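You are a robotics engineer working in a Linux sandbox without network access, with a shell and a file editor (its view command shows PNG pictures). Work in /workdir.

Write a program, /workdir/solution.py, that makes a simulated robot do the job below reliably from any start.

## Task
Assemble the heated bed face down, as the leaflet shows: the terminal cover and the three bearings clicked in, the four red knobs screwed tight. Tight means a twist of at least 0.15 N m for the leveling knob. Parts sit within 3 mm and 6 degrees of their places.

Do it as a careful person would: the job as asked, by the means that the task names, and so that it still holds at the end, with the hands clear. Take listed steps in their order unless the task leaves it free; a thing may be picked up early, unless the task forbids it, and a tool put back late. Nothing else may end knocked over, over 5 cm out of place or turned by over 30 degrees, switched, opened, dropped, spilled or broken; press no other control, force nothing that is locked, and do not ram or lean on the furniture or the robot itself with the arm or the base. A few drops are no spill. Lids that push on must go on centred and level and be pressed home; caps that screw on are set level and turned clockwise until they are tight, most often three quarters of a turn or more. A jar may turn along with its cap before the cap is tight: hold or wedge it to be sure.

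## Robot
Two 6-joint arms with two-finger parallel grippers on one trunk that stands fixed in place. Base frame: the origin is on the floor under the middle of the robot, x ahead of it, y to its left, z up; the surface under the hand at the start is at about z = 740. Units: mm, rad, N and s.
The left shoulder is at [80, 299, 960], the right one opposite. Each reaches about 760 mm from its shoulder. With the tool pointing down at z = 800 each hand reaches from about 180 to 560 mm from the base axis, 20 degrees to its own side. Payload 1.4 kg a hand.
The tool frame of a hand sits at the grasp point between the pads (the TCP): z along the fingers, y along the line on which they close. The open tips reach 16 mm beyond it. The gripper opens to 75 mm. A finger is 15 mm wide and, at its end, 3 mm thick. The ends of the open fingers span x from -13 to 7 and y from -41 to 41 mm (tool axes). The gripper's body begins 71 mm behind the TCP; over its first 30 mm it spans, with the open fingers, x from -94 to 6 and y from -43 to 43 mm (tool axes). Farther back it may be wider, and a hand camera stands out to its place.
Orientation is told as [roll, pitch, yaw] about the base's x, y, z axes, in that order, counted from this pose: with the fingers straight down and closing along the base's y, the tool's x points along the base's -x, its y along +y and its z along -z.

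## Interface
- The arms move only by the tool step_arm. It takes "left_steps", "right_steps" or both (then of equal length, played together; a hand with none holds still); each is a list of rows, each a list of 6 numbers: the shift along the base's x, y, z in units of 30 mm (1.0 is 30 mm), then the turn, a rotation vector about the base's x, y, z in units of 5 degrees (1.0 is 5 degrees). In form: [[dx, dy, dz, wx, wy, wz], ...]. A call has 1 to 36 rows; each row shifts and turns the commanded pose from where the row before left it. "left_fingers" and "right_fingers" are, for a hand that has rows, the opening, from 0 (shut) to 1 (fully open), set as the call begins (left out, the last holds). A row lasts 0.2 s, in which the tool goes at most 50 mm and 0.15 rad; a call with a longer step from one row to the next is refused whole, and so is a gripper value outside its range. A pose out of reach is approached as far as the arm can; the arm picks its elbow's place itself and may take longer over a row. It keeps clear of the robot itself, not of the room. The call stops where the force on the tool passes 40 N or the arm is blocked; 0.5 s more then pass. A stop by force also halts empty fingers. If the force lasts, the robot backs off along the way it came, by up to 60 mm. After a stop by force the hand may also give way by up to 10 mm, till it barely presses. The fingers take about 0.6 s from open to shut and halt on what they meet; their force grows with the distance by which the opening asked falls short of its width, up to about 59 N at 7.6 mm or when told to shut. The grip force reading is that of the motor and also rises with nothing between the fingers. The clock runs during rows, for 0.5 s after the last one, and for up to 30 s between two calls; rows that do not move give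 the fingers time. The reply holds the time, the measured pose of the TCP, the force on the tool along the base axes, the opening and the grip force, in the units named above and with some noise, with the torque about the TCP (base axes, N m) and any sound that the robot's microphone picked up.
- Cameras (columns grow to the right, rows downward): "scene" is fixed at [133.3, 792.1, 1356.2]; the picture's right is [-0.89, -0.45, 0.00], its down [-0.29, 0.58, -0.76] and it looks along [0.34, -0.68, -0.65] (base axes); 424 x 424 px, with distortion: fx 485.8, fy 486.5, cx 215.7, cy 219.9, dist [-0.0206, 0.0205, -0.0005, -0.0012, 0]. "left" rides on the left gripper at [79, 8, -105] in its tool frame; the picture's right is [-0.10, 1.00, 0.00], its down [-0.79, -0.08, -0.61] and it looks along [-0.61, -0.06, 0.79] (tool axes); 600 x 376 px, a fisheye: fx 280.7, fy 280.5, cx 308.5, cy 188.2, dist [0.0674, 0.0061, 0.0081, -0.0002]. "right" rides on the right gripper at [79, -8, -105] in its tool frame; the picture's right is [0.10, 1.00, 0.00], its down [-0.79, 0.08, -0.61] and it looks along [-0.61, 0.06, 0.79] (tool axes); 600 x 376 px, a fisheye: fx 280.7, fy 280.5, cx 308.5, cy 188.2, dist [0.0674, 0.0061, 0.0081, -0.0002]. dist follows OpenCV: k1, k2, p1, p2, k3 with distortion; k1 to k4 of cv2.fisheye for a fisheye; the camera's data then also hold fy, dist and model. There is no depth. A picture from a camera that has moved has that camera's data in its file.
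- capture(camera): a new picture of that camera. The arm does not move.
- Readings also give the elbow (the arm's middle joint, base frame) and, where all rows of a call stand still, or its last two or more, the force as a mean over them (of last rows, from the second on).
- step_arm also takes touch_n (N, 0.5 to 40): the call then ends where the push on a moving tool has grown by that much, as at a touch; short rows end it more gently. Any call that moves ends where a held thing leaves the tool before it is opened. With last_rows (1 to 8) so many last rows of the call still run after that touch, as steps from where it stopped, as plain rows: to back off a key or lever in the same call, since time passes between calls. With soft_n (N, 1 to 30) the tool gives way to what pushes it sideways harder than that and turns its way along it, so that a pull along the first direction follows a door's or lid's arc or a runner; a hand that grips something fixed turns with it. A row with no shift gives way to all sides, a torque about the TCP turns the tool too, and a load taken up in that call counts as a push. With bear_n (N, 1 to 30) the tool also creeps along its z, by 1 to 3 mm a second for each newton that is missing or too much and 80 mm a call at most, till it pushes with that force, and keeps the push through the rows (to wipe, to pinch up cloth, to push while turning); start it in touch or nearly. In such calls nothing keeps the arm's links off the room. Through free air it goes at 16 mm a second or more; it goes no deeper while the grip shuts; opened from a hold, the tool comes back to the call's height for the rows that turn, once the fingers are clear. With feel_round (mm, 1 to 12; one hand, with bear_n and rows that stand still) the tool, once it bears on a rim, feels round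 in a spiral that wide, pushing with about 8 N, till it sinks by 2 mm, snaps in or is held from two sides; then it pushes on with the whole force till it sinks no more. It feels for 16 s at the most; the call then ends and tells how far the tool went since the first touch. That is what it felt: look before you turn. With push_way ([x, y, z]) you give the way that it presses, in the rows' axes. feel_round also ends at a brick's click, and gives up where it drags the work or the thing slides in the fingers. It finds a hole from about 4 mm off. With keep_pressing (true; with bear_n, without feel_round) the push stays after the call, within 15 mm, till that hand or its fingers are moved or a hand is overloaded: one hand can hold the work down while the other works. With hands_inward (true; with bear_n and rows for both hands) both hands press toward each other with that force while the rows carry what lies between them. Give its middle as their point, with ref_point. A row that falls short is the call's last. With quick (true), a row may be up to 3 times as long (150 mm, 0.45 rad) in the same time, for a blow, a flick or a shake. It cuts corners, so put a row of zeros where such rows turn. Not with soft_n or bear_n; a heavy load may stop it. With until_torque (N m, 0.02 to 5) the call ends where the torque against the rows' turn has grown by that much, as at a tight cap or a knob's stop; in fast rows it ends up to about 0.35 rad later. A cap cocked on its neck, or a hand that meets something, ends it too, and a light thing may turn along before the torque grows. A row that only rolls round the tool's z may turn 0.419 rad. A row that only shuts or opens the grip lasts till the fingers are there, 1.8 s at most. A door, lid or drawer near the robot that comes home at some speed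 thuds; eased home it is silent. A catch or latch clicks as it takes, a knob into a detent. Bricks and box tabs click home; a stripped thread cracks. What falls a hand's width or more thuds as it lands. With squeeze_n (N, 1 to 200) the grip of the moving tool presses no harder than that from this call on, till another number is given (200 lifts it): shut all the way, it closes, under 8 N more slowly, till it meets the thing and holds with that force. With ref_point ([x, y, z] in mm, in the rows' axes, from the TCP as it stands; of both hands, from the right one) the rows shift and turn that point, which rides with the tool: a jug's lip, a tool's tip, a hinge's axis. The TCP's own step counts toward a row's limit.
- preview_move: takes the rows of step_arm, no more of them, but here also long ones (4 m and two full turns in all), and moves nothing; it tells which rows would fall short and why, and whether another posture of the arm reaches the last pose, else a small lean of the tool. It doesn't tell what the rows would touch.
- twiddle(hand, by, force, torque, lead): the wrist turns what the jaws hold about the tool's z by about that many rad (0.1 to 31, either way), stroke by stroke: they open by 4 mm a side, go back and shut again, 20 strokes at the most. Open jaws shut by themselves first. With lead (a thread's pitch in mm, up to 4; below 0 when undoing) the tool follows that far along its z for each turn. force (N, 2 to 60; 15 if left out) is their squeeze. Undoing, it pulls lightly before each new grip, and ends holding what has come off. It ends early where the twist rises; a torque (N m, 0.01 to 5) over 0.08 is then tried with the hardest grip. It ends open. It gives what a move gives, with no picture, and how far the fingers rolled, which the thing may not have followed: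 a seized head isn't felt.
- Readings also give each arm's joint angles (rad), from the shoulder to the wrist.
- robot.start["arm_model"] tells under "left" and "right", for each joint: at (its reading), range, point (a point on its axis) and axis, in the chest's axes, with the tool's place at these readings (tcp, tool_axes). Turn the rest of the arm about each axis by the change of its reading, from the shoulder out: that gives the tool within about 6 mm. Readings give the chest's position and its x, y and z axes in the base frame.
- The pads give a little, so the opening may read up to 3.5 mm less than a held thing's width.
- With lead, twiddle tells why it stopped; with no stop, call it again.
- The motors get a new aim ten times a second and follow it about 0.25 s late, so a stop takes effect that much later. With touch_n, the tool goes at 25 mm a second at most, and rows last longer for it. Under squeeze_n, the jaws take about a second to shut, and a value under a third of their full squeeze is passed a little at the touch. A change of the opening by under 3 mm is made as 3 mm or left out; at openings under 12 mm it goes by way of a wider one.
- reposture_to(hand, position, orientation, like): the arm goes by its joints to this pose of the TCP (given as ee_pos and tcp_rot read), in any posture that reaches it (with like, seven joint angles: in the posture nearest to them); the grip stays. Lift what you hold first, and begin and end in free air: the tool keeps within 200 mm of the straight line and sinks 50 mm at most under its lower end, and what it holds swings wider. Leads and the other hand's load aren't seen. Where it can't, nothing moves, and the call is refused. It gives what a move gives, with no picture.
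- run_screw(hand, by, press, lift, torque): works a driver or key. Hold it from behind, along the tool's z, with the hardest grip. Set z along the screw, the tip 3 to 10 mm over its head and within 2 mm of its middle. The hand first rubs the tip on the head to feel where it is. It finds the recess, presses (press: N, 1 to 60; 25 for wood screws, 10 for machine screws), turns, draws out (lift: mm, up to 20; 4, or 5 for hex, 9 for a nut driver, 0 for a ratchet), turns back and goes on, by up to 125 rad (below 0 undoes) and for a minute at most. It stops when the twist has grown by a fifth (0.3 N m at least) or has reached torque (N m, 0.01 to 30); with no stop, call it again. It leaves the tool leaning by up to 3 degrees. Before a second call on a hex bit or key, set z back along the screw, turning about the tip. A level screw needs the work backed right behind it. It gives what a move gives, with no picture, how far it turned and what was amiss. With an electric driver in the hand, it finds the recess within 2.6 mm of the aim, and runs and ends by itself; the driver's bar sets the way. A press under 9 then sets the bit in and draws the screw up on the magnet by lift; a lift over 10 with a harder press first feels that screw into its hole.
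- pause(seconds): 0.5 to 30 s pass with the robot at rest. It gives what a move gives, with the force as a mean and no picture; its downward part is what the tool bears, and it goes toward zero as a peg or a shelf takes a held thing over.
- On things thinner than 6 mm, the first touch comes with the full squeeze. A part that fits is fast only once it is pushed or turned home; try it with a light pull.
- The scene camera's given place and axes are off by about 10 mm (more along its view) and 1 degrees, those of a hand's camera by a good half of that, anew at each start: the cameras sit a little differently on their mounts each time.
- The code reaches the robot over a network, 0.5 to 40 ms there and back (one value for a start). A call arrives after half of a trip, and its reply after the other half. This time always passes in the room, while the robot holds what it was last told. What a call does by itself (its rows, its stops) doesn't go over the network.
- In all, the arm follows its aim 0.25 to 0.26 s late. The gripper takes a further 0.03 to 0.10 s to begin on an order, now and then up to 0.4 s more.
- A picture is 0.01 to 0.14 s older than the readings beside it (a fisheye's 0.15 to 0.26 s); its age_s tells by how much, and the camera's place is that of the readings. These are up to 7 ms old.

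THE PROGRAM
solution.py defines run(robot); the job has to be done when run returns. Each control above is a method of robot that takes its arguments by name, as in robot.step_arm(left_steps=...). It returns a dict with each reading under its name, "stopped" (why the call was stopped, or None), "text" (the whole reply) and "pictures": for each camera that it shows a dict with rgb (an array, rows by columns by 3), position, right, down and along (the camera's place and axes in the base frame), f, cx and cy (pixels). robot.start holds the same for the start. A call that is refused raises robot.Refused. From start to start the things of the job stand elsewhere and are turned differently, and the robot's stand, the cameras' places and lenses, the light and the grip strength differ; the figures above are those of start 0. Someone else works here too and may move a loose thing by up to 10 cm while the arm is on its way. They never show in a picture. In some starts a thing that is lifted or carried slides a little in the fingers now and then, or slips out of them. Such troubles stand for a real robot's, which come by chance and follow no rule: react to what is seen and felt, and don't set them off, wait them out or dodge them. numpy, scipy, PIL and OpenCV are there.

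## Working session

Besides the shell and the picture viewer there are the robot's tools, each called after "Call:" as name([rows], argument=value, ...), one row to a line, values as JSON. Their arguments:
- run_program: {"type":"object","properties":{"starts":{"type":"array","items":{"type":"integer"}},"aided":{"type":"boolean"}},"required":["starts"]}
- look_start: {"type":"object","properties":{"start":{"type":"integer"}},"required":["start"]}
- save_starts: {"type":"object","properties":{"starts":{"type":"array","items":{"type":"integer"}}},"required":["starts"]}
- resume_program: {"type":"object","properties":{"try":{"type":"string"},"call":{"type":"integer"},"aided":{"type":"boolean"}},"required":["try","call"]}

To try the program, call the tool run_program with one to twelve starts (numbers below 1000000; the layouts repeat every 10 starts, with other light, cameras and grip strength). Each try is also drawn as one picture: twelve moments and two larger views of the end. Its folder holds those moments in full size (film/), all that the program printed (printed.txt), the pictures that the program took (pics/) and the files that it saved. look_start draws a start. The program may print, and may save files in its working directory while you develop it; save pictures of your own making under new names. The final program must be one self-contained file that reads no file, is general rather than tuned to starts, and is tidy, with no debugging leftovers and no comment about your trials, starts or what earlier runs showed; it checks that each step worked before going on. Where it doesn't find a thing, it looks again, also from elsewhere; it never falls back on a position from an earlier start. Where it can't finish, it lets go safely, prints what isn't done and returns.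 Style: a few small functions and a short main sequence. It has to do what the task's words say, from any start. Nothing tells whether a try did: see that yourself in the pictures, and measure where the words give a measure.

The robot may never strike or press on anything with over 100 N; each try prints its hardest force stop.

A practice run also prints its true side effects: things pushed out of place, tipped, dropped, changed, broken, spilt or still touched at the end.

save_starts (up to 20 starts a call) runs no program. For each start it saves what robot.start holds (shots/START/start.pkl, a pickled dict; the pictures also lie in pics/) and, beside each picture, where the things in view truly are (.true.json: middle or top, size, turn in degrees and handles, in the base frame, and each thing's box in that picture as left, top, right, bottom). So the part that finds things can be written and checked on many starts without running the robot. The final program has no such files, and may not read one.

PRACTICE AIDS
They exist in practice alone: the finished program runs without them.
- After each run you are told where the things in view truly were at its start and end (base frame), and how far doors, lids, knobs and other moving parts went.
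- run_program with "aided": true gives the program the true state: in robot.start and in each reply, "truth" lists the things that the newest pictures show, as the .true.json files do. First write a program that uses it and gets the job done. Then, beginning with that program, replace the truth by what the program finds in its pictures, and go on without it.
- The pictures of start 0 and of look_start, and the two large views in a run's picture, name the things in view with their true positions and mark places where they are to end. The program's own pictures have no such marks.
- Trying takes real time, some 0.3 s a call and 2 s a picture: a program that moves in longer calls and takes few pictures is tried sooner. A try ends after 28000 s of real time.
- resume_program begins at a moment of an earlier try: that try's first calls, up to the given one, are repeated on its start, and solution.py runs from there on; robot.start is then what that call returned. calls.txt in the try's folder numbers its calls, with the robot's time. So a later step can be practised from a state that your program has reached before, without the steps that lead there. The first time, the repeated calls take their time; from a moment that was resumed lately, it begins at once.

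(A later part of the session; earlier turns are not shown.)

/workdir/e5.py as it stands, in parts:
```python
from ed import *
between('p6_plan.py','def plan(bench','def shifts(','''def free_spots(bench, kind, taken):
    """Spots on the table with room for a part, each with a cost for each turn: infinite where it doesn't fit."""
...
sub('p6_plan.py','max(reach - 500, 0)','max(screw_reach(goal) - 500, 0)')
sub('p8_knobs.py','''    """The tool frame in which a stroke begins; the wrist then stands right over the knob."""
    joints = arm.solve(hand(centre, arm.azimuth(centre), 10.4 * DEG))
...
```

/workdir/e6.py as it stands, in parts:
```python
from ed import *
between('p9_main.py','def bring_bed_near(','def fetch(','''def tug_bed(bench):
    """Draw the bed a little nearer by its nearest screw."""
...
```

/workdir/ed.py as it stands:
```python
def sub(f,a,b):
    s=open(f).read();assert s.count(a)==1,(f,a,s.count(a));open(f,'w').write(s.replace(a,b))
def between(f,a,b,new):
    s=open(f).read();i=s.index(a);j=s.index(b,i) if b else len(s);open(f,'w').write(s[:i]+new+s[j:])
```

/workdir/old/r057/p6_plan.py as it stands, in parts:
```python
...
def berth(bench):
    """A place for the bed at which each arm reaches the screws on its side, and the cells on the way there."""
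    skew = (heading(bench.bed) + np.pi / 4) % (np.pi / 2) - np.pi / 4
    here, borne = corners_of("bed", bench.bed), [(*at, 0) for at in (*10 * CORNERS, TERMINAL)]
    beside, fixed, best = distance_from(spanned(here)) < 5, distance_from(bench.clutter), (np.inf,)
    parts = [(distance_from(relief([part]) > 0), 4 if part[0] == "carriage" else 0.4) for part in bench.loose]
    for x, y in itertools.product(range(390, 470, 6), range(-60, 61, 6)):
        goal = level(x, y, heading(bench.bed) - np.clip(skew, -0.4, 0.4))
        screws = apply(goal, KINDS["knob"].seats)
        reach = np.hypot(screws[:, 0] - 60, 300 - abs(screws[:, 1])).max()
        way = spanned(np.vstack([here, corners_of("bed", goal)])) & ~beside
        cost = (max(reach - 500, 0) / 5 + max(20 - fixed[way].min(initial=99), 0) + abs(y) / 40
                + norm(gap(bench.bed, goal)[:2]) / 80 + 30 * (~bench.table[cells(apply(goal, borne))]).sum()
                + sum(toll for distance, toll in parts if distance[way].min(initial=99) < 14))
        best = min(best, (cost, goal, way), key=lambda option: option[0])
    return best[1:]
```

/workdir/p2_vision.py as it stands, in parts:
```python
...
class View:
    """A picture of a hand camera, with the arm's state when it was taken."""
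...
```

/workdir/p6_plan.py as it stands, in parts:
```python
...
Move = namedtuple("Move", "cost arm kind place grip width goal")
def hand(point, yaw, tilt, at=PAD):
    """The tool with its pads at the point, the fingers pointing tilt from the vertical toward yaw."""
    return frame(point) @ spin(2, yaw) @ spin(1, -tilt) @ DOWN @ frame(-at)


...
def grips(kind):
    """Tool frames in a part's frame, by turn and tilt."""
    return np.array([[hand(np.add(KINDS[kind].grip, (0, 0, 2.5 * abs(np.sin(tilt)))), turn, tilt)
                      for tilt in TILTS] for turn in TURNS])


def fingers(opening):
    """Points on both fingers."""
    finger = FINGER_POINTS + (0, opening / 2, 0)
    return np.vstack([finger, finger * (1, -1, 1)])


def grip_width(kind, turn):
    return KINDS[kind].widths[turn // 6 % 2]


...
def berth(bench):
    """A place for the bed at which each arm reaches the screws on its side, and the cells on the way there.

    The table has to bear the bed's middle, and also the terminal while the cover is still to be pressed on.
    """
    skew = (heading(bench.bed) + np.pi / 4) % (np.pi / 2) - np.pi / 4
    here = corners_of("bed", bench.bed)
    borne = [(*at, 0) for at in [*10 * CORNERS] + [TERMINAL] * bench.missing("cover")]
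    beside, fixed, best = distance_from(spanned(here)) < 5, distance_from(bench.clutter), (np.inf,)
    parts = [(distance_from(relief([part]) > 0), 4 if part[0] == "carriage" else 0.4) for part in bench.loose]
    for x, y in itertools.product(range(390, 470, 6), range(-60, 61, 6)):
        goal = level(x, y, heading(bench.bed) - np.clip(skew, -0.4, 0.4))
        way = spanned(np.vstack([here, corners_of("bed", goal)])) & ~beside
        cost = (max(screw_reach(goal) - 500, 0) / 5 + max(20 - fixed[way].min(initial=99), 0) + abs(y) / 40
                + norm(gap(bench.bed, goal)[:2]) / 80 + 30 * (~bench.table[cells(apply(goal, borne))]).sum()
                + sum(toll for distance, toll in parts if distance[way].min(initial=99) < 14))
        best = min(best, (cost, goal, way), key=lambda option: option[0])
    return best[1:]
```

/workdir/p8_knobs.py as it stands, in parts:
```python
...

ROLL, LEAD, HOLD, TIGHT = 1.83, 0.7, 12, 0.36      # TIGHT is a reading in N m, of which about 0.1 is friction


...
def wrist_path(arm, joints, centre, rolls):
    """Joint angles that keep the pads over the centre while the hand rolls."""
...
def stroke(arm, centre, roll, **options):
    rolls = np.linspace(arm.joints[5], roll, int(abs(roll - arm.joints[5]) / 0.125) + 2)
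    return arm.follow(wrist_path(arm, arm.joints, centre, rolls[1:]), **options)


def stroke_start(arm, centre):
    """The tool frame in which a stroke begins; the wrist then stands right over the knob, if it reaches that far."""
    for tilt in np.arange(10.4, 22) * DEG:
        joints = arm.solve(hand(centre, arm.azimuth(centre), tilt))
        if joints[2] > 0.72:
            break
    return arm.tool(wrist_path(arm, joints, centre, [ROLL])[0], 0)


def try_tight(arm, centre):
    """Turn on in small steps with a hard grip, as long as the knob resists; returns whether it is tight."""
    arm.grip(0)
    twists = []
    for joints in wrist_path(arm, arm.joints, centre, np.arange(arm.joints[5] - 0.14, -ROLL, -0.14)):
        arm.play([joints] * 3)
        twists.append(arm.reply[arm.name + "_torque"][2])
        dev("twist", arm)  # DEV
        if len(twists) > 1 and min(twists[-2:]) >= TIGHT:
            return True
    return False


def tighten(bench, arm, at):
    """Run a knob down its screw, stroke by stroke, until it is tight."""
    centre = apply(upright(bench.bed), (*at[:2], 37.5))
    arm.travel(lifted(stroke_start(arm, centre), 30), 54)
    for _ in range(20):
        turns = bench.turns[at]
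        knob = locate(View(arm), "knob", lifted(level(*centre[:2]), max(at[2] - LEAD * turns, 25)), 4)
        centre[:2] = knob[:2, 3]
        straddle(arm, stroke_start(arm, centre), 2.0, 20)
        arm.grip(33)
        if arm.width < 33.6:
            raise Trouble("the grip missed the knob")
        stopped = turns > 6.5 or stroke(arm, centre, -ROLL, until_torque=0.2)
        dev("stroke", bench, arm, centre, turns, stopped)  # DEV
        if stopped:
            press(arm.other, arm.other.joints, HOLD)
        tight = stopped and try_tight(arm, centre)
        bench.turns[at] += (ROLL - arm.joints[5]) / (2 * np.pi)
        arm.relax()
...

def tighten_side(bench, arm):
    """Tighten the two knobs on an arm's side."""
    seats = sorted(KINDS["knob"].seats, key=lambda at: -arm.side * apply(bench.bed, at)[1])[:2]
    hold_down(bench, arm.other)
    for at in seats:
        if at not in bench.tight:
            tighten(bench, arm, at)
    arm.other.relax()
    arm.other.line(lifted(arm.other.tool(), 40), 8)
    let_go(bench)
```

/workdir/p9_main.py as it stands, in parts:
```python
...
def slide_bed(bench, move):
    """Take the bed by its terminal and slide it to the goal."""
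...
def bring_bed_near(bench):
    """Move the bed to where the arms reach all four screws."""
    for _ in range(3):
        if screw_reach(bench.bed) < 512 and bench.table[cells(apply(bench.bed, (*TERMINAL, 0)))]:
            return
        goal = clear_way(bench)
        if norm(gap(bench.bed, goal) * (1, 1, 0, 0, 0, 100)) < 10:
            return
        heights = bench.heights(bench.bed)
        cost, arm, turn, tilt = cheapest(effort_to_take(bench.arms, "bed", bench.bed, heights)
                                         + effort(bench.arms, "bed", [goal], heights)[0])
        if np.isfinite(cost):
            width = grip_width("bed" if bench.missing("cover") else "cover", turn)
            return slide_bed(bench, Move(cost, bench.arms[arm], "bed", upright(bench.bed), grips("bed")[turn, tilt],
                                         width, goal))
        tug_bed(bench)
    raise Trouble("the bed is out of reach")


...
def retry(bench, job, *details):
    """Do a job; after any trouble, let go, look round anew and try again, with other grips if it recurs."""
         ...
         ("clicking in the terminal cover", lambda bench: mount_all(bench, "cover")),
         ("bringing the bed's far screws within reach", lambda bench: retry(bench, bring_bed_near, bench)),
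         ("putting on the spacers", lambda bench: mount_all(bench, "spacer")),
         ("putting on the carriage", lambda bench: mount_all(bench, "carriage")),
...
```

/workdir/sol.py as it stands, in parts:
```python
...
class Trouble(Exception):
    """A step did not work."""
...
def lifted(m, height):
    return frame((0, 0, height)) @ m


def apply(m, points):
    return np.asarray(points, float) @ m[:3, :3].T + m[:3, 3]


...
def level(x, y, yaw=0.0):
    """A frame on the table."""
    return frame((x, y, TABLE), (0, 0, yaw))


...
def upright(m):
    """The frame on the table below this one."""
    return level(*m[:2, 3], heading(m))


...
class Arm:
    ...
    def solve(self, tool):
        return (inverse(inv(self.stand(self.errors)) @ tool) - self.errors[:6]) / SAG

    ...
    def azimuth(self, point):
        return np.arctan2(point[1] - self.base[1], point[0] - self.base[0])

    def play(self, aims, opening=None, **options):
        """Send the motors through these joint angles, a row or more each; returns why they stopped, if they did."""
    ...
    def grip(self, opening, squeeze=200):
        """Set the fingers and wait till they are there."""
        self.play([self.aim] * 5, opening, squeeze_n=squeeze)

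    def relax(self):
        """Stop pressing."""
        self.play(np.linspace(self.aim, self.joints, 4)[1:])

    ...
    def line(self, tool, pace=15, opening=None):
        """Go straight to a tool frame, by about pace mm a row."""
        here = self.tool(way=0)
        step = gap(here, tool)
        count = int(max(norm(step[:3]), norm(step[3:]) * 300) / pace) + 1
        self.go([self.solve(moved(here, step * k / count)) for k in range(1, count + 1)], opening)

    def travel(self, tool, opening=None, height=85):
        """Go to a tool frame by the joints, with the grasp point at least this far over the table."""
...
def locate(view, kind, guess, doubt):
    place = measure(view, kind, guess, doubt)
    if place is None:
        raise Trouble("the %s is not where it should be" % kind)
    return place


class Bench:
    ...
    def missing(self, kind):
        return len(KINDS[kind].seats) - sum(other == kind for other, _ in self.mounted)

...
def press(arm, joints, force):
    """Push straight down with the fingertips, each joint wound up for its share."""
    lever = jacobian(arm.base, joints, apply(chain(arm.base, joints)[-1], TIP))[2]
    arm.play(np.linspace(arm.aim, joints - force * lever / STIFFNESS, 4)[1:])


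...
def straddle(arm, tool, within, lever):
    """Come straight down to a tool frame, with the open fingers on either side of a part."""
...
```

```bash
cd /workdir && mkdir -p old/r058 && cp p?_*.py old/r058/ && cat ed.py && python - <<'E'
from ed import *
sub('p8_knobs.py','''ROLL, LEAD, HOLD, TIGHT = 1.83, 0.7, 12, 0.36      # TIGHT is a reading in N m, of which about 0.1 is friction
''','''ROLL, LEAD, HOLD = 1.83, 0.7, 12
TIGHT, JAMMED = 0.36, 0.7       # readings in N m, of which about 0.1 is friction
FREE_TURNS = 5.5                # a knob runs at least this far down its screw
''')
between('p8_knobs.py','def stroke_start','def tighten_side','''def stroke_start(arm, centre):
    """The tool frame in which a stroke begins; the wrist then stands right over the knob, if it reaches that far."""
    for tilt in np.arange(10.4, 22) * DEG:
        joints = arm.solve(hand(centre, arm.azimuth(centre), tilt))
        if joints[2] > 0.72:
            break
    tool = arm.tool(wrist_path(arm, joints, centre, [ROLL])[0], 0)
    return lifted(tool, centre[2] - 8 - apply(tool, fingers(35))[:, 2].min())


def turn_hard(arm, centre):
    """Turn on in small steps with a hard grip, until the knob keeps resisting; returns the twist, or 0 if it doesn't."""
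    press(arm.other, arm.other.joints, HOLD)
    arm.grip(0)
    twist = 0
    for joints in wrist_path(arm, arm.joints, centre, np.arange(arm.joints[5] - 0.14, -ROLL, -0.14)):
        arm.play([joints] * 3)
        before, twist = twist, arm.reply[arm.name + "_torque"][2]
        dev("twist", arm)  # DEV
        if min(before, twist) >= TIGHT or twist > JAMMED:
            return twist
    return 0


def tighten(bench, arm, at):
    """Run a knob down its screw until it is tight; a stop that comes early is tried twice."""
    centre, twist = apply(upright(bench.bed), (*at[:2], 37.5)), 0
    arm.travel(lifted(stroke_start(arm, centre), 30), 54)
    for _ in range(20):
        turns = bench.turns[at]
        knob = locate(View(arm), "knob", lifted(level(*centre[:2]), max(at[2] - LEAD * turns, 25)), 4)
        centre[:2] = knob[:2, 3]
        straddle(arm, stroke_start(arm, centre), 2.0, 20)
        arm.grip(33)
        if arm.width < 33.6:
            raise Trouble("the grip missed the knob")
        stopped = turns > FREE_TURNS + 1 or stroke(arm, centre, -ROLL, until_torque=0.2)
        dev("stroke", bench, arm, centre, turns, stopped)  # DEV
        before, twist = twist, turn_hard(arm, centre) if stopped else 0
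        bench.turns[at] += (ROLL - arm.joints[5]) / (2 * np.pi)
        arm.relax()
        arm.grip(46)
        if twist and (before or twist <= JAMMED and bench.turns[at] > FREE_TURNS):
            arm.line(lifted(arm.tool(), 30), 8)
            bench.tight.append(at)
            return
        if twist:       # a fingertip may have caught on the carriage
            centre[2] += 1.5
            arm.line(lifted(arm.tool(), 4), 4)
        stroke(arm, centre, ROLL)
    raise Trouble("a knob did not come tight")


''')
sub('p9_main.py','''         ("bringing the bed's far screws within reach", lambda bench: retry(bench, bring_bed_near, bench)),
''','')
sub('p9_main.py','''            width = grip_width("bed" if bench.missing("cover") else "cover", turn)
            return slide_bed(bench, Move(cost, bench.arms[arm], "bed", upright(bench.bed), grips("bed")[turn, tilt],
                                         width, goal))
''','''            return slide_bed(bench, Move(cost, bench.arms[arm], "bed", upright(bench.bed), grips("bed")[turn, tilt],
                                         grip_width("bed", turn), goal))
''')
sub('p6_plan.py','''    The table has to bear the bed's middle, and also the terminal while the cover is still to be pressed on.
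''','''    The table has to bear the bed's middle, and also the terminal, as the cover is pressed on there.
''')
sub('p6_plan.py','''for at in [*10 * CORNERS] + [TERMINAL] * bench.missing("cover")]''','''for at in (*10 * CORNERS, TERMINAL)]''')
E
cat p2_vision.py
```

```text
def sub(f,a,b):
    s=open(f).read();assert s.count(a)==1,(f,a,s.count(a));open(f,'w').write(s.replace(a,b))
def between(f,a,b,new):
    s=open(f).read();i=s.index(a);j=s.index(b,i) if b else len(s);open(f,'w').write(s[:i]+new+s[j:])
# ---------------------------------------------------------------- pictures

FINGER = np.array([(5, 0, 16), (5, 3.5, 16), (-3, 0, 16), (-13, 0, 0), (7, 8, -15), (7, 22, -42),
                   (7, 24, -62), (7, 0, -62), (-60, 0, -62)], float)
TIPS = np.array([(4.1, -40.45, 16), (4.1, 40.45, 16)])
WOOD = np.array([195, 155, 107])
TINTS = {"dull": (-1, 0, 1), "rough": (-1, 0, 1), "steel": (-1.7, 0, 1.7), "line": (0, 0, 1), "red": (1, -1.3, 0),
         "brass": (0, 1, 0), "dark": (0, -1, 0), "teal": (-1, 1, 0), "lime": (-0.5, 1, -0.5)}


class View:
    """A picture of a hand camera, with the arm's state when it was taken."""

    def __init__(self, arm):
        picture = arm.robot.capture(camera=arm.name)["pictures"][arm.name]
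        self.raw = np.ascontiguousarray(picture["rgb"], np.uint8)
        self.focal = np.array([picture["f"], picture["fy"]])
        self.centre, self.dist = np.array([picture["cx"], picture["cy"]]), picture["dist"]
        self.arm, self.joints, self.way, self.width = arm, arm.joints, arm.way, arm.width
        self.refresh()
        red, green, blue = self.raw[::4, ::4].reshape(-1, 3).T.astype(float)
        wood = (red > 110) & (red < 250) & (green > 0.68 * red) & (green < 0.95 * red) & (blue < 0.8 * green)
        if wood.mean() > 0.05:
            arm.balance = np.float32(WOOD / np.median([red[wood], green[wood], blue[wood]], axis=1))
        self.balance = arm.balance

    @property
    def rgb(self):
        return self.raw * self.balance

    def refresh(self):
        """Place the camera by the arm's calibration, and mark what the gripper hides."""
        self.tool = self.arm.tool(self.joints, self.way)
        self.camera = self.tool @ self.arm.eye()
        hidden = np.zeros(self.raw.shape[:2], np.uint8)
        for side in (-1, 1):
            finger = (FINGER + (0, self.width / 2, 0)) * (1, side, 1)
            corners = self.project(apply(inv(self.arm.eye()), finger))
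            cv2.fillConvexPoly(hidden, cv2.convexHull(corners.round().astype(np.int32)), 255)
        hidden[int(corners[6, 1]) + 8:, 100:520] = 255
        self.hidden = cv2.dilate(hidden, np.ones((7, 7), np.uint8))
        self.hidden[[0, 1, 2, -3, -2, -1]] = self.hidden[:, [0, 1, 2, -3, -2, -1]] = 255

    def hide(self, place, bodies):
        """Mark what these convex bodies cover."""
        seen, covered = inv(self.camera) @ place, np.zeros_like(self.hidden)
        for corners in bodies:
            start, end = silhouette(corners, inv(seen)[:3, 3]).transpose(1, 0, 2)
            rim = self.project(apply(seen, np.linspace(start, end, 6, axis=1).reshape(-1, 3)))
            cv2.fillPoly(covered, [rim.round().astype(np.int32)], 255)
        self.hidden = self.hidden | cv2.dilate(covered, np.ones((9, 9), np.uint8))

    def bend(self, angle):
        return angle * np.polyval([*self.dist[::-1], 1], angle ** 2)

    def project(self, points):
        """Pixels of points in the camera's frame."""
        radius = norm(points[..., :2], axis=-1, keepdims=True) + 1e-9
        return self.focal * points[..., :2] / radius * self.bend(np.arctan2(radius, points[..., 2:])) + self.centre

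    def pixels(self, points):
        return self.project(apply(inv(self.camera), points))

    def on_plane(self, pixels, height):
        """Where the lines of sight through these pixels cross a level plane."""
        flat = (np.asarray(pixels, float) - self.centre) / self.focal
        radius = norm(flat, axis=-1, keepdims=True) + 1e-9
        angles = np.linspace(0, 1.4, 500)
        angle = np.interp(radius, self.bend(angles), angles)
        rays = np.concatenate([flat / radius * np.sin(angle), np.cos(angle)], -1) @ self.camera[:3, :3].T
        return self.camera[:3, 3] + rays * (height - self.camera[2, 3]) / np.minimum(rays[..., 2:], -1e-3)

    def colours(self, pixels):
        return sample(self.raw, pixels) * self.balance

    def free(self, pixels):
        return sample(self.hidden, pixels) == 0


def sample(image, pixels):
    spots = np.asarray(pixels, np.float32).reshape(-1, 2)
    padded = np.resize(spots, (len(spots) // 512 + 1, 512, 2))
    values = cv2.remap(image, padded, None, cv2.INTER_LINEAR, borderMode=cv2.BORDER_REPLICATE)
    return values.reshape(-1, *image.shape[2:])[:len(spots)].reshape(*np.shape(pixels)[:-1], *image.shape[2:])


def is_wood(rgb):
    red, green, blue = np.moveaxis(rgb, -1, 0)
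    return (red > 75) & (red - blue > 0.27 * red) & (green > 0.64 * red) & (green < 0.95 * red)


def fingertips(views):
    """Pixels of the two open fingertips: the places that are dark in all these views."""
    red, tips = np.sort([view.rgb[120:205, :, 0] for view in views], axis=0)[-2], []
    for column in (228, 382):
        window = red[:, column - 28:column + 28]
        dark = np.percentile(window, 3)
        cover = np.clip((200 - window) / (200 - dark) * 1.6 - 0.3, 0, 1)
        width = cover.sum(1)
        row = len(width) - int(np.argmax(width[::-1] <= 3))
        if not 5 < row < 75:
            return None
        below = cover[row + 1:row + 4].sum(0)
        tips.append((column - 28 + below @ np.arange(56) / below.sum(),
                     120 + row - (width[row] - 3) / (width[row] - width[row - 1])))
    return np.array(tips)


# ---------------------------------------------------------------- outlines
# An outline is a list of (segments, tint). Seen from the camera, each segment has
# the side that is stronger in that tint on its left; a "line" is a thin white line.

def ring(radius, height, count=24, at=(0, 0)):
    angles = np.arange(count) * 2 * np.pi / count
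    return np.c_[at[0] + radius * np.cos(angles), at[1] + radius * np.sin(angles), np.full(count, height)]


def cylinder(radius, low, high, count=24, at=(0, 0)):
    return np.vstack([ring(radius, low, count, at), ring(radius, high, count, at)])


def block(length, width, low, high, at=(0, 0)):
    return np.array(list(itertools.product((at[0] - length / 2, at[0] + length / 2),
                                           (at[1] - width / 2, at[1] + width / 2), (low, high))), float)


def loop(corners):
    return np.stack([corners, np.roll(corners, -1, 0)], 1)


def silhouette(corners, eye):
    """The rim of a convex body."""
    along = corners.mean(0) - eye
    right = np.cross(along, (0.3, 0.1, 1))
    axes = np.array([right / norm(right), np.cross(right, along) / norm(right) / norm(along)])
    flat = (corners - eye) @ axes.T / ((corners - eye) @ along)[:, None]
    return loop(corners[ConvexHull(flat).vertices])


def plate(corners, thickness, eye):
    """The rim of a flat plate: its lower edge where its side is in view, else its upper edge."""
    segments = loop(np.c_[corners, np.full(len(corners), thickness)])
    outward = np.cross(segments[:, 1] - segments[:, 0], (0, 0, 1))
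    segments[((eye - segments[:, 0]) * outward).sum(1) > 0, :, 2] = 0
    return segments


def cluster(boxes, eye):
    """The rim of a body made of upright boxes."""
    rims = np.vstack([silhouette(box, eye) for box in boxes])
    cuts = np.linspace(rims[:, 0], rims[:, 1], 5, axis=1)
    pieces = np.stack([cuts[:, :-1], cuts[:, 1:]], 2).reshape(-1, 2, 3)
    outward = np.cross(pieces.mean(1) - eye, pieces[:, 1] - pieces[:, 0])
    rays = (pieces.mean(1) - eye + 0.6 * outward / norm(outward, axis=1, keepdims=True))[:, None]
    low, high = (np.min(boxes, 1) - eye) / rays, (np.max(boxes, 1) - eye) / rays
    return pieces[(np.minimum(low, high).max(2) > np.maximum(low, high).min(2)).all(1)]


def edge_points(view, seen, segments, spacing):
    """Points along segments, and their pixels and outward normals; seen is the thing in the camera."""
    ends = view.project(apply(seen, segments))
    reach = np.r_[0, np.cumsum(np.minimum(norm(ends[:, 1] - ends[:, 0], axis=1), 300) + 1e-6)]
    place = np.interp(np.arange(spacing / 2, reach[-1], spacing), reach, np.arange(len(reach)))
    start, run = segments[place.astype(int), 0], np.diff(segments, axis=1)[place.astype(int), 0]
    points = start + run * (place % 1)[:, None]
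    pixels = view.project(apply(seen, points))
    ahead = view.project(apply(seen, points + run * 0.01)) - pixels
    return points, pixels, ahead[:, ::-1] * (-1, 1) / (norm(ahead, axis=1, keepdims=True) + 1e-12)


def length_in_view(view, outline, place):
    """How many pixels of an outline the picture would show."""
    seen = inv(view.camera) @ place
    segments = np.vstack([segments for segments, _ in outline(inv(seen)[:3, 3])])
    return view.free(edge_points(view, seen, segments, 1)[1]).sum()


def find_edges(view, pixels, normals, tint, reach):
    """How far along its normal each edge lies, and how strong it is."""
    steps = np.arange(-reach - 2, reach + 2.01, 0.5)
    spots = pixels[:, None] + steps[:, None] * normals[:, None]
    across = normals[:, None, ::-1] * (1, -1)
    profile = sum(view.colours(spots + k * across) for k in (-1, 0, 1)) @ TINTS[tint] / 3
    if tint == "line":
        strength = 2 * (profile[:, 3:-3] - np.maximum(profile[:, :-6], profile[:, 6:]))
    else:
        strength = profile[:, 1:-5] - profile[:, 5:-1]
    strength = strength * view.free(spots[:, 3:-3])
    steps, rows = steps[3:-3], np.arange(len(pixels))
    best = np.argmax((strength * (1 - 0.3 * (steps / (reach + 0.5)) ** 2))[:, 1:-1], 1) + 1
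    before, peak, after = (strength[rows, best + k] for k in (-1, 0, 1))
    fine = np.clip(0.5 * (before - after) / np.minimum(before - 2 * peak + after, -1e-6), -1, 1)
    return steps[best] + 0.5 * fine, peak * ((before != 0) & (after != 0))


def fit(view, outline, guess, spread, reach):
    """Fit an outline to a picture, from a guess that is good to spread (in the thing's own axes).

    Returns the thing's frame and the share of its visible outline that was found.
    """
    start, shift, share = inv(view.camera) @ guess, np.zeros(6), 0
    spread, probe = np.array(spread, float), np.repeat([0.1, 0.001], 3)
    reaches = [reach * 0.7 ** k for k in range(12) if reach * 0.7 ** k > 2.2] + [2, 2, 2]
    for reach in np.ceil(reaches):
        seen, found, visible = start @ frame(shift[:3], shift[3:]), [], 0
        for segments, tint in outline(inv(seen)[:3, 3]):
            if not len(segments) or tint == ("rough" if reach < 3 else "line"):
                continue
            points, pixels, normals = edge_points(view, seen, segments, 2 if reach < 4 else 4)
            free = view.free(pixels)
            if free.any():
                offset, strength = find_edges(view, pixels[free], normals[free], tint, reach)
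                found.append(np.c_[points[free], pixels[free] + offset[:, None] * normals[free],
                                   normals[free]][strength > 16])
                visible += free.sum()
        found = np.vstack(found + [np.zeros((0, 7))])
        if len(found) < 8:
            return guess, 0

        def misses(x):
            pixels = view.project(apply(start @ frame(x[:3], x[3:]), found[:, :3]))
            return ((pixels - found[:, 3:5]) * found[:, 5:]).sum(1)

        for scale in (reach / 2, reach / 3, reach / 5):
            miss = misses(shift)
            jac = np.array([misses(shift + step) - miss for step in np.diag(probe)]).T / probe
            weight = 1 / (1 + (miss / scale) ** 2) / max(reach / 2, 1) ** 2
            shift -= np.linalg.solve(jac.T * weight @ jac + np.diag(spread ** -2.0),
                                     jac.T * weight @ miss + shift / spread ** 2)
        share = (abs(misses(shift)) < 0.9).sum() / max(visible, 20)
    return guess @ frame(shift[:3], shift[3:]), share
```

```bash
cd /workdir && sed -n 15,300p p3_things.py; cat p4_calib.py; cat harness.py
```

```text
    "bed": [block(180, 180, 0, BED_TOP), block(24, 14, 0, 14, TERMINAL)] + [cylinder(2, 0, 46, 8, at) for at in SCREWS]}


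def bed_outline(eye):
    """The rim, which is only roughly seen where its side mirrors the table, and the white line near it."""
    rim, line = plate(90 * CORNERS, BED_TOP, eye), loop(np.c_[86.55 * CORNERS, np.full(4, BED_TOP)])
    near = rim[:, 0, 2] == 0
    return [(rim[~near], "dull"), (rim[near] + (0, 0, 2), "rough"), (line + 0.03 * (line[:, ::-1] - line), "line")]


def plate_outline(eye):
    """The carriage's plate with its four round-ended arms."""
    angles = np.linspace(-40.4, 139.6, 9) * DEG
    quarter = np.vstack([(56, 38.15), SCREWS[0] + 9.25 * np.c_[np.cos(angles), np.sin(angles)], (41.5, 50.05)])
    rim = np.vstack([quarter, quarter[::-1] * (-1, 1), -quarter, quarter[::-1] * (1, -1)])
    return [(plate(rim, PLATE_TOP, eye), "dull")]


def knob_outline(eye):
    """The scalloped rim, low where it faces the eye and high where it doesn't, and the brass nut."""
    rim = loop(ring(1, 0, 72) * (18.05 - abs(np.sin(np.arange(72) * np.pi / 6)))[:, None])
    middle = rim.mean(1)[:, :2]
    facing = ((eye[:2] - middle) * middle).sum(1) / norm(middle, axis=1) / norm(eye[:2] - middle, axis=1)
    rim[..., 2] = np.where(facing > 0, 2.2, 12.6)[:, None]
    return [(rim[abs(facing) > 0.3], "red"), (loop(ring(3.85, 12.55)), "brass")]


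def bearing_outline(eye):
    """The band of the steel that doesn't mirror the table, and the dark end if it is in view."""
    angles, sight = np.arange(0, 360, 3) * DEG, ((0, 0, 7.5) - eye) / norm((0, 0, 7.5) - eye)
    facing = sight[1] * np.cos(angles) + sight[2] * np.sin(angles)
    sky = angles[(facing < 0) & (sight[2] > 2 * facing * np.sin(angles))]
    band = silhouette(np.array([(x, 7.5 * np.cos(angle), 7.5 + 7.5 * np.sin(angle)) for x in (-22.5, 22.5)
                                for angle in np.linspace(sky[0], sky[-1], 7)]), eye)
    if abs(eye[0]) < 22.5 + 0.25 * norm(eye):
        return [(band, "steel")]
    end = ring(6.5, 22.5 * np.sign(eye[0]))[:, [2, 0, 1]] + (0, 0, 7.5)
    return [(band[(band[..., 0] * eye[0] < 0).any(1)], "steel"), (silhouette(end, eye), "dark")]


OUTLINES = {"cover": lambda eye: [(silhouette(SHAPES["cover"][0], eye), "teal")],
            "spacer": lambda eye: [(silhouette(SHAPES["spacer"][0], eye), "red")],
            "carriage": lambda eye: [(cluster(LIME, eye), "lime")],
            "knob": knob_outline, "bearing": bearing_outline, "bed": bed_outline}


# ---------------------------------------------------------------- finding them

ON_TABLE, ROUGHLY = (15, 15, 1, 0.005, 0.005, 0.3), (20, 20, 20, 0.06, 0.06, 0.15)
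SURVEY_ROLLS = (0, -0.9, 0.9)
PATCH_SIZES = {"cover": (17, 36), "spacer": (11, 27), "knob": (20, 45), "bearing": (13, 34)}


def best_fit(view, outline, guess, yaws, spread, reach):
    return max((fit(view, outline, guess @ spin(2, yaw * DEG), spread, reach) for yaw in yaws), key=lambda f: f[1])


def colour_mask(rgb, kind):
    red, green, blue = np.moveaxis(rgb, -1, 0)
    reddish = red - 1.6 * green > 12
    return {"knob": reddish & (green < 0.29 * red), "spacer": reddish & (green >= 0.29 * red),
            "cover": (green - red > 25) & (blue > 0.72 * green),
            "carriage": (green > red + 10) & (red > 0.55 * green) & (blue < 0.5 * green),
            "bearing": (red - blue < 0.25 * red) & (abs(green - red) < 25)}[kind]


def patches(view, kind):
    """Patches of the kind's colour: their points just over the table, their size, and the shares of their
    surroundings that are in view and that are wood."""
    rgb = view.rgb
    mask = (colour_mask(rgb, kind) & (view.hidden == 0)).astype(np.uint8)
    mask = cv2.morphologyEx(cv2.morphologyEx(mask, cv2.MORPH_CLOSE, np.ones((3, 3))), cv2.MORPH_OPEN, np.ones((2, 2)))
    count, labels, stats, _ = cv2.connectedComponentsWithStats(mask)
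    wood, found = is_wood(rgb), []
    for label in range(1, count):
        if 15 < stats[label, cv2.CC_STAT_AREA] < 9000:
            patch = (labels == label).astype(np.uint8)
            around = cv2.dilate(patch, np.ones((11, 11))) > cv2.dilate(patch, np.ones((5, 5)))
            points = view.on_plane(np.argwhere(patch)[:, ::-1], TABLE + 8)
            distance = norm(points.mean(0) - view.camera[:3, 3])
            shown = view.hidden[around] == 0
            if distance < 750 and shown.mean() > 0.45:
                found.append((points, np.sqrt(len(points)) * distance / view.focal[0], shown.mean(),
                              wood[around][shown].mean()))
    return found


def sight(view, kind):
    """Frames of the loose things of a kind that a picture shows, each with how well it fits."""
    if kind == "carriage":
        return sight_carriage(view)
    found = []
    for points, size, shown, wood in patches(view, kind):
        if PATCH_SIZES[kind][0] < size < PATCH_SIZES[kind][1] and wood > 0.4:
            yaws = {"spacer": [0], "knob": [0, 15]}.get(kind, range(0, 180, 30))
            reach = np.clip(1200 / norm(points.mean(0) - view.camera[:3, 3]), 3, 8)
            place, share = best_fit(view, OUTLINES[kind], level(*points.mean(0)[:2]), yaws, ON_TABLE, reach)
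            found += [(place, share * shown ** 2)] if share > 0.6 else []
    return found


def sight_carriage(view):
    """The carriage, from the outline of its plate round the lime holders."""
    lime = [points for points, size, shown, _ in patches(view, "carriage") if size > 10 and shown > 0.85]
    found = []
    for points in sorted(lime, key=len)[-2:]:
        near = np.vstack([other for other in lime if norm(other.mean(0) - points.mean(0)) < 90])
        guess = level(*(near.min(0) + near.max(0))[:2] / 2)
        place, share = best_fit(view, plate_outline, guess, range(0, 90, 15), ON_TABLE, 14)
        if share > 0.4:
            found.append(best_fit(view, OUTLINES["carriage"], place, range(0, 360, 90), (2, 2, 1, 0.005, 0.005, 0.03), 3))
    return [(place, share) for place, share in found if share > 0.55]


def sight_bed(view):
    """The bed: a square that isn't wood with wood all round it, and the terminal on one side."""
    pixels = view.pixels(GRID)
    free = view.free(pixels).astype(np.float32)
    wood = is_wood(view.colours(pixels)) * free
    best = (0, None)
    for yaw in np.arange(0, 90, 10) * DEG:
        spots = np.stack(np.meshgrid(*[np.arange(-42, 43) * CELL] * 2, indexing="ij"), -1) @ spin(2, yaw)[:2, :2]
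        inside, border = (np.float32(part / part.sum()) for part in
                          (abs(spots).max(-1) < 85, abs(abs(spots).max(-1) - 107) < 12))
        score = cv2.filter2D(free - wood, -1, inside) + cv2.filter2D(wood, -1, border)
        x, y, _ = GRID[np.unravel_index(score.argmax(), score.shape)]
        best = max(best, (score.max(), level(x, y, yaw)), key=lambda pair: pair[0])
    if best[0] < 1.35:
        return []
    place, _ = fit(view, bed_outline, best[1], ROUGHLY, 12)
    calibrated = view.arm.errors.any()
    place, share = fit(view, bed_outline, *((upright(place), ON_TABLE) if calibrated else (place, ROUGHLY)), 5)
    turned = [place @ spin(2, k * np.pi / 2) for k in range(4)]
    green = [(view.colours(view.pixels(apply(m, block(12, 6, 10, 10, TERMINAL)))) @ TINTS["teal"]).mean() for m in turned]
    return [(turned[np.argmax(green)], share)] if share > 0.4 and max(green) > 20 else []


def survey(arm, roll):
    """Pictures of the arm's half of the table; a roll of the hand gives other points of view."""
    views = []
    for swing, tilt, out in ((22, 0, 280), (20, 10, 430), (-10, 14, 470), (-36, 14, 470), (-42, 0, 300), (-10, 0, 270)):
        above = frame(arm.base * (1, 1, 0)) @ spin(2, swing * DEG * arm.side)
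        place = above @ frame((out + 60 * abs(roll), 0, TABLE + 200 - 30 * abs(roll)))
        arm.travel(place @ spin(1, -tilt * DEG - 0.2 * abs(roll)) @ spin(2, roll * arm.side) @ DOWN, 75)
        views.append(View(arm))
    return views


def gather(views, kind):
    """Where these pictures show things of a kind, and how surely; the surest first."""
    seen = [(place, 400 * share / norm(place[:3, 3] - view.camera[:3, 3]))
            for view in views for place, share in sight(view, kind)]
    things = []
    for place, weight in sorted(seen, key=lambda pair: -pair[1]):
        same = [thing for thing in things if norm(thing[0][:2, 3] - place[:2, 3]) < 18]
        if same:
            same[0][1] += weight
        else:
            things.append([upright(place), weight])
    return sorted(things, key=lambda thing: -thing[1])


# ---------------------------------------------------------------- maps of the table

CELL = 4.0
GRID = np.stack(np.meshgrid(np.arange(100, 900, CELL), np.arange(-700, 700, CELL), [TABLE], indexing="ij"), -1)[:, :, 0]


def cells(points):
    """Rows and columns of the map under these points."""
    spots = np.clip(np.round((points[..., :2] - GRID[0, 0, :2]) / CELL), 0, np.array(GRID.shape[:2]) - 1).astype(int)
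    return spots[..., 0], spots[..., 1]


def spanned(points):
    """The cells within the hull of these points."""
    hull = cv2.convexHull(np.stack(cells(points)[::-1], -1).astype(np.int32))
    return cv2.fillConvexPoly(np.zeros(GRID.shape[:2], np.uint8), hull, 1) > 0


def distance_from(mask):
    return cv2.distanceTransform((~mask).astype(np.uint8), cv2.DIST_L2, 5) * CELL


def corners_of(kind, place):
    return apply(place, np.vstack(SHAPES[kind]))


def relief(things):
    """How high these things stand over each cell."""
    heights = np.zeros(GRID.shape[:2])
    for kind, place in things:
        for body in SHAPES[kind]:
            heights = np.maximum(heights, spanned(apply(place, body)) * (apply(place, body)[:, 2].max() - TABLE))
    return heights


def bare_wood(view):
    """The cells that a picture shows to be bare."""
    pixels = view.pixels(GRID)
    return view.free(pixels) & is_wood(view.colours(pixels)) & (norm(GRID - view.camera[:3, 3], axis=-1) < 700)
# ---------------------------------------------------------------- calibration

ERROR_SPREAD = np.r_[0.02, 0.02, 0.02, 0.05, 0.05, 0.05, 10, 10, 4, 0.003, 0.003, 4, 4, 9, 0.008, 0.008, 0.008]


def adjust(arm, sightings, tips, bed, doubt):
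    """Fit the arm's errors to views of the bed and of the fingertips; returns where the bed lies."""
    def place(x):
        return bed @ frame((doubt * x[17], doubt * x[18], 0), (0, 0, doubt * x[19] / 100))

    def misses(x):
        errors, rows = x[:17] * ERROR_SPREAD, [x]
        for view, seen in sightings:
            found = arm.tool(view.joints, view.way, errors) @ arm.eye(errors) @ seen
            rows.append(gap(place(x), found) / np.repeat([0.6, 0.0025], 3))
        if tips is not None:
            rows.append((sightings[0][0].project(apply(inv(arm.eye(errors)), TIPS)) - tips).ravel() / 0.3)
        return np.concatenate(rows)

    x = least_squares(misses, np.r_[arm.errors / ERROR_SPREAD, 0, 0, 0], loss="soft_l1", f_scale=2, xtol=1e-3).x
    arm.errors = x[:17] * ERROR_SPREAD
    return place(x)


def aimed(arm, spot, distance, tilt, roll, lean=0.0, row=-0.3):
    """A tool frame from which the camera sees the spot at that distance, clear of the fingers."""
    out = spot[:2] - arm.base[:2]
    turn = spin(2, np.arctan2(out[1], out[0])) @ spin(1, -tilt) @ spin(0, lean) @ spin(2, roll) @ DOWN
    sight = apply(arm.eye(), distance * np.array([0, np.sin(row), np.cos(row)]))
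    return frame(spot) @ turn @ frame(-sight)


def find_bed(arm, known):
    """Look round till the bed is in view; returns about where it lies, and the pictures."""
    for roll in SURVEY_ROLLS:
        views = survey(arm, roll)
        beds = [found for view in views for found in sight_bed(view)]
        if beds or known is not None:
            return upright(max(beds, key=lambda found: found[1])[0]) if beds else known, views
    raise Trouble("the bed was not found")


def calibrate(arm, known):
    """Look at the bed from many sides to learn where the arm truly is; returns where the bed lies.

    Where the other arm has placed the bed already (known), this arm takes that place over.
    """
    (bed, views), sightings, scatter = find_bed(arm, known), [], np.random.default_rng(0)
    for roll in np.array([0, -25, -60, -100, -80, -40, -10, 10, 50, 80, 100, 60, 20, 0]) * DEG * arm.side:
        for _ in range(60):
            tool = aimed(arm, bed[:3, 3], scatter.uniform(220, 360), scatter.uniform(0, 0.7), roll,
                         scatter.uniform(-0.35, 0.35), scatter.uniform(-0.35, -0.15))
            if np.isfinite(arm.strain(tool)) and min(tool[2, 3], (tool @ arm.eye())[2, 3] - 30) > TABLE + 85:
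                break
        else:
            continue
        arm.travel(tool)
        view = View(arm)
        views.append(view)
        found, share = fit(view, bed_outline, bed, (30, 30, 15, 0.08, 0.08, 0.15), 14 if sightings[2:] else 40)
        if share > 0.45:
            sightings.append((view, inv(view.camera) @ found))
            bed = adjust(arm, sightings, fingertips(views), bed, 30)
    if len(sightings) < 6:
        raise Trouble("the bed was seen too seldom to calibrate the %s arm" % arm.name)
    return bed if known is None else adjust(arm, sightings, fingertips(views), known, 0)
import pickle,sys,glob,numpy as np,types,time,traceback
sys.path.insert(0,'/workdir')
np.set_printoptions(precision=3,suppress=True,linewidth=170)
def build():
    return '\n\n'.join(open(f).read() for f in sorted(glob.glob('/workdir/p[0-9]_*.py')))
def load():
    m=types.ModuleType('sol');sys.modules['sol']=m;src=build();open('/workdir/sol.py','w').write(src);exec(compile(src,'/workdir/sol.py','exec'),m.__dict__);return m
class Proxy:
    def __init__(s,robot): s._r=robot;s.start=robot.start;s.Refused=robot.Refused;s.log=[('start',{},robot.start)];s.truth=robot.start.get('truth')
    def __getattr__(s,n):
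        if n.startswith('_'): raise AttributeError(n)
        f=getattr(s._r,n)
        def g(**kw):
            r=f(**kw);s.truth=r.get('truth',s.truth);q={k:v for k,v in r.items() if k!='text' or n!='capture'}
            if 'pictures' in q: q['pictures']={c:{k:v for k,v in p.items() if k!='rgb'} for c,p in q['pictures'].items()}
            s.log.append((n,kw,q));return r
        return g
    def save(s): pickle.dump(s.log,open('log.pkl','wb'))
    def __getstate__(s): return {}
def drive(fn,robot):
    p=Proxy(robot);old=sys.stdout;sys.stdout=open('o.txt','w',buffering=1)
    try: fn(p)
    except BaseException: traceback.print_exc(file=sys.stdout)
    finally: sys.stdout=old;p.save()
    print(''.join(open('o.txt').readlines()[-3:])[-400:])
```

```bash
cd /workdir && grep -l Traceback runs/05[4-8]_start*/o.txt | head; python - <<'E'
from ed import *
sub('p8_knobs.py','''    """Run a knob down its screw until it is tight; a stop that comes early is tried twice."""
''','''    """Run a knob down its screw until it is tight.

    A stop is the knob's own, and not that of a fingertip caught on the carriage, if it shows two of three signs:
    the twist builds up softly, it comes late, and it came in the stroke before as well.
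    """
''')
sub('p8_knobs.py','''        if twist and (before or twist <= JAMMED and bench.turns[at] > FREE_TURNS):
            arm.line(lifted(arm.tool(), 30), 8)
            bench.tight.append(at)
            return
        if twist:       # a fingertip may have caught on the carriage
''','''        if twist and sum((twist <= JAMMED, bench.turns[at] > FREE_TURNS, before > 0)) >= 2:
            bench.tight.append(at)
            return arm.line(lifted(arm.tool(), 30), 8)
        if twist:
''')
sub('p8_knobs.py','''"""Turn on in small steps with a hard grip, until the knob keeps resisting; returns the twist, or 0 if it doesn't."""''','''"""Turn on in small steps with a hard grip, till the knob keeps resisting; returns the twist, else 0."""''')
E
cat > build.py <<'E'
"""build.py out.py: the single-file program"""
import glob,sys,re
src='\n\n'.join(open(f).read().rstrip('\n')+'\n' for f in sorted(glob.glob('/workdir/p[0-9]_*.py')))
src=''.join(l for l in src.splitlines(True) if not l.rstrip().endswith('# DEV'))
open(sys.argv[1],'w').write(src)
for i,l in enumerate(src.splitlines(),1):
    if len(l)>120: print(i,len(l),l.strip()[:70])
print(len(src.splitlines()),'lines')
E
python build.py final.py; python -m pyflakes final.py 2>&1 | head; python - <<'E'
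import ast,re
src=open('/workdir/final.py').read();t=ast.parse(src)
names=[n.name for n in ast.walk(t) if isinstance(n,(ast.FunctionDef,ast.ClassDef))]
for n in t.body:
    if isinstance(n,ast.Assign):
        names+=[x.id for x in ast.walk(n.targets[0]) if isinstance(x,ast.Name)]
print([n for n in names if len(re.findall(r'\b'+n+r'\b',src))<2])
for f in ast.walk(t):
    if isinstance(f,ast.FunctionDef):
        st={x.id for x in ast.walk(f) if isinstance(x,ast.Name) and isinstance(x.ctx,ast.Store)}|{a.arg for a in f.args.args};ld={x.id for x in ast.walk(f) if isinstance(x,ast.Name) and isinstance(x.ctx,ast.Load)}
        if st-ld-{'_'}: print(f.name,st-ld-{'_'})
print(sorted(((f.end_lineno-f.lineno+1,f.name) for f in ast.walk(t) if isinstance(f,ast.FunctionDef)),reverse=True)[:10])
E
```

```text
runs/054_start42/o.txt
runs/054_start44/o.txt
runs/054_start46/o.txt
runs/055_start53/o.txt
runs/055_start56/o.txt
runs/055_start58/o.txt
664 122 found.append(best_fit(view, OUTLINES["carriage"], place, range(0, 360,
687 122 green = [(view.colours(view.pixels(apply(m, block(12, 6, 10, 10, TERMI
847 124 fits.append(best_fit(view, outline, guess @ frame(shift), yaws, (doubt
1087 129 toll, shift, opening = nipping(kind, place, tool) if abs(roll) < 1 els
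1629 lines
python3.13: No module named pyflakes
[]
slide_in {'depth'}
[(36, 'fit'), (29, 'tighten'), (26, 'play'), (24, 'calibrate'), (23, 'mount'), (21, 'sight_bed'), (21, 'plan'), (19, 'plan_rake'), (19, 'patches'), (19, 'insert')]
```

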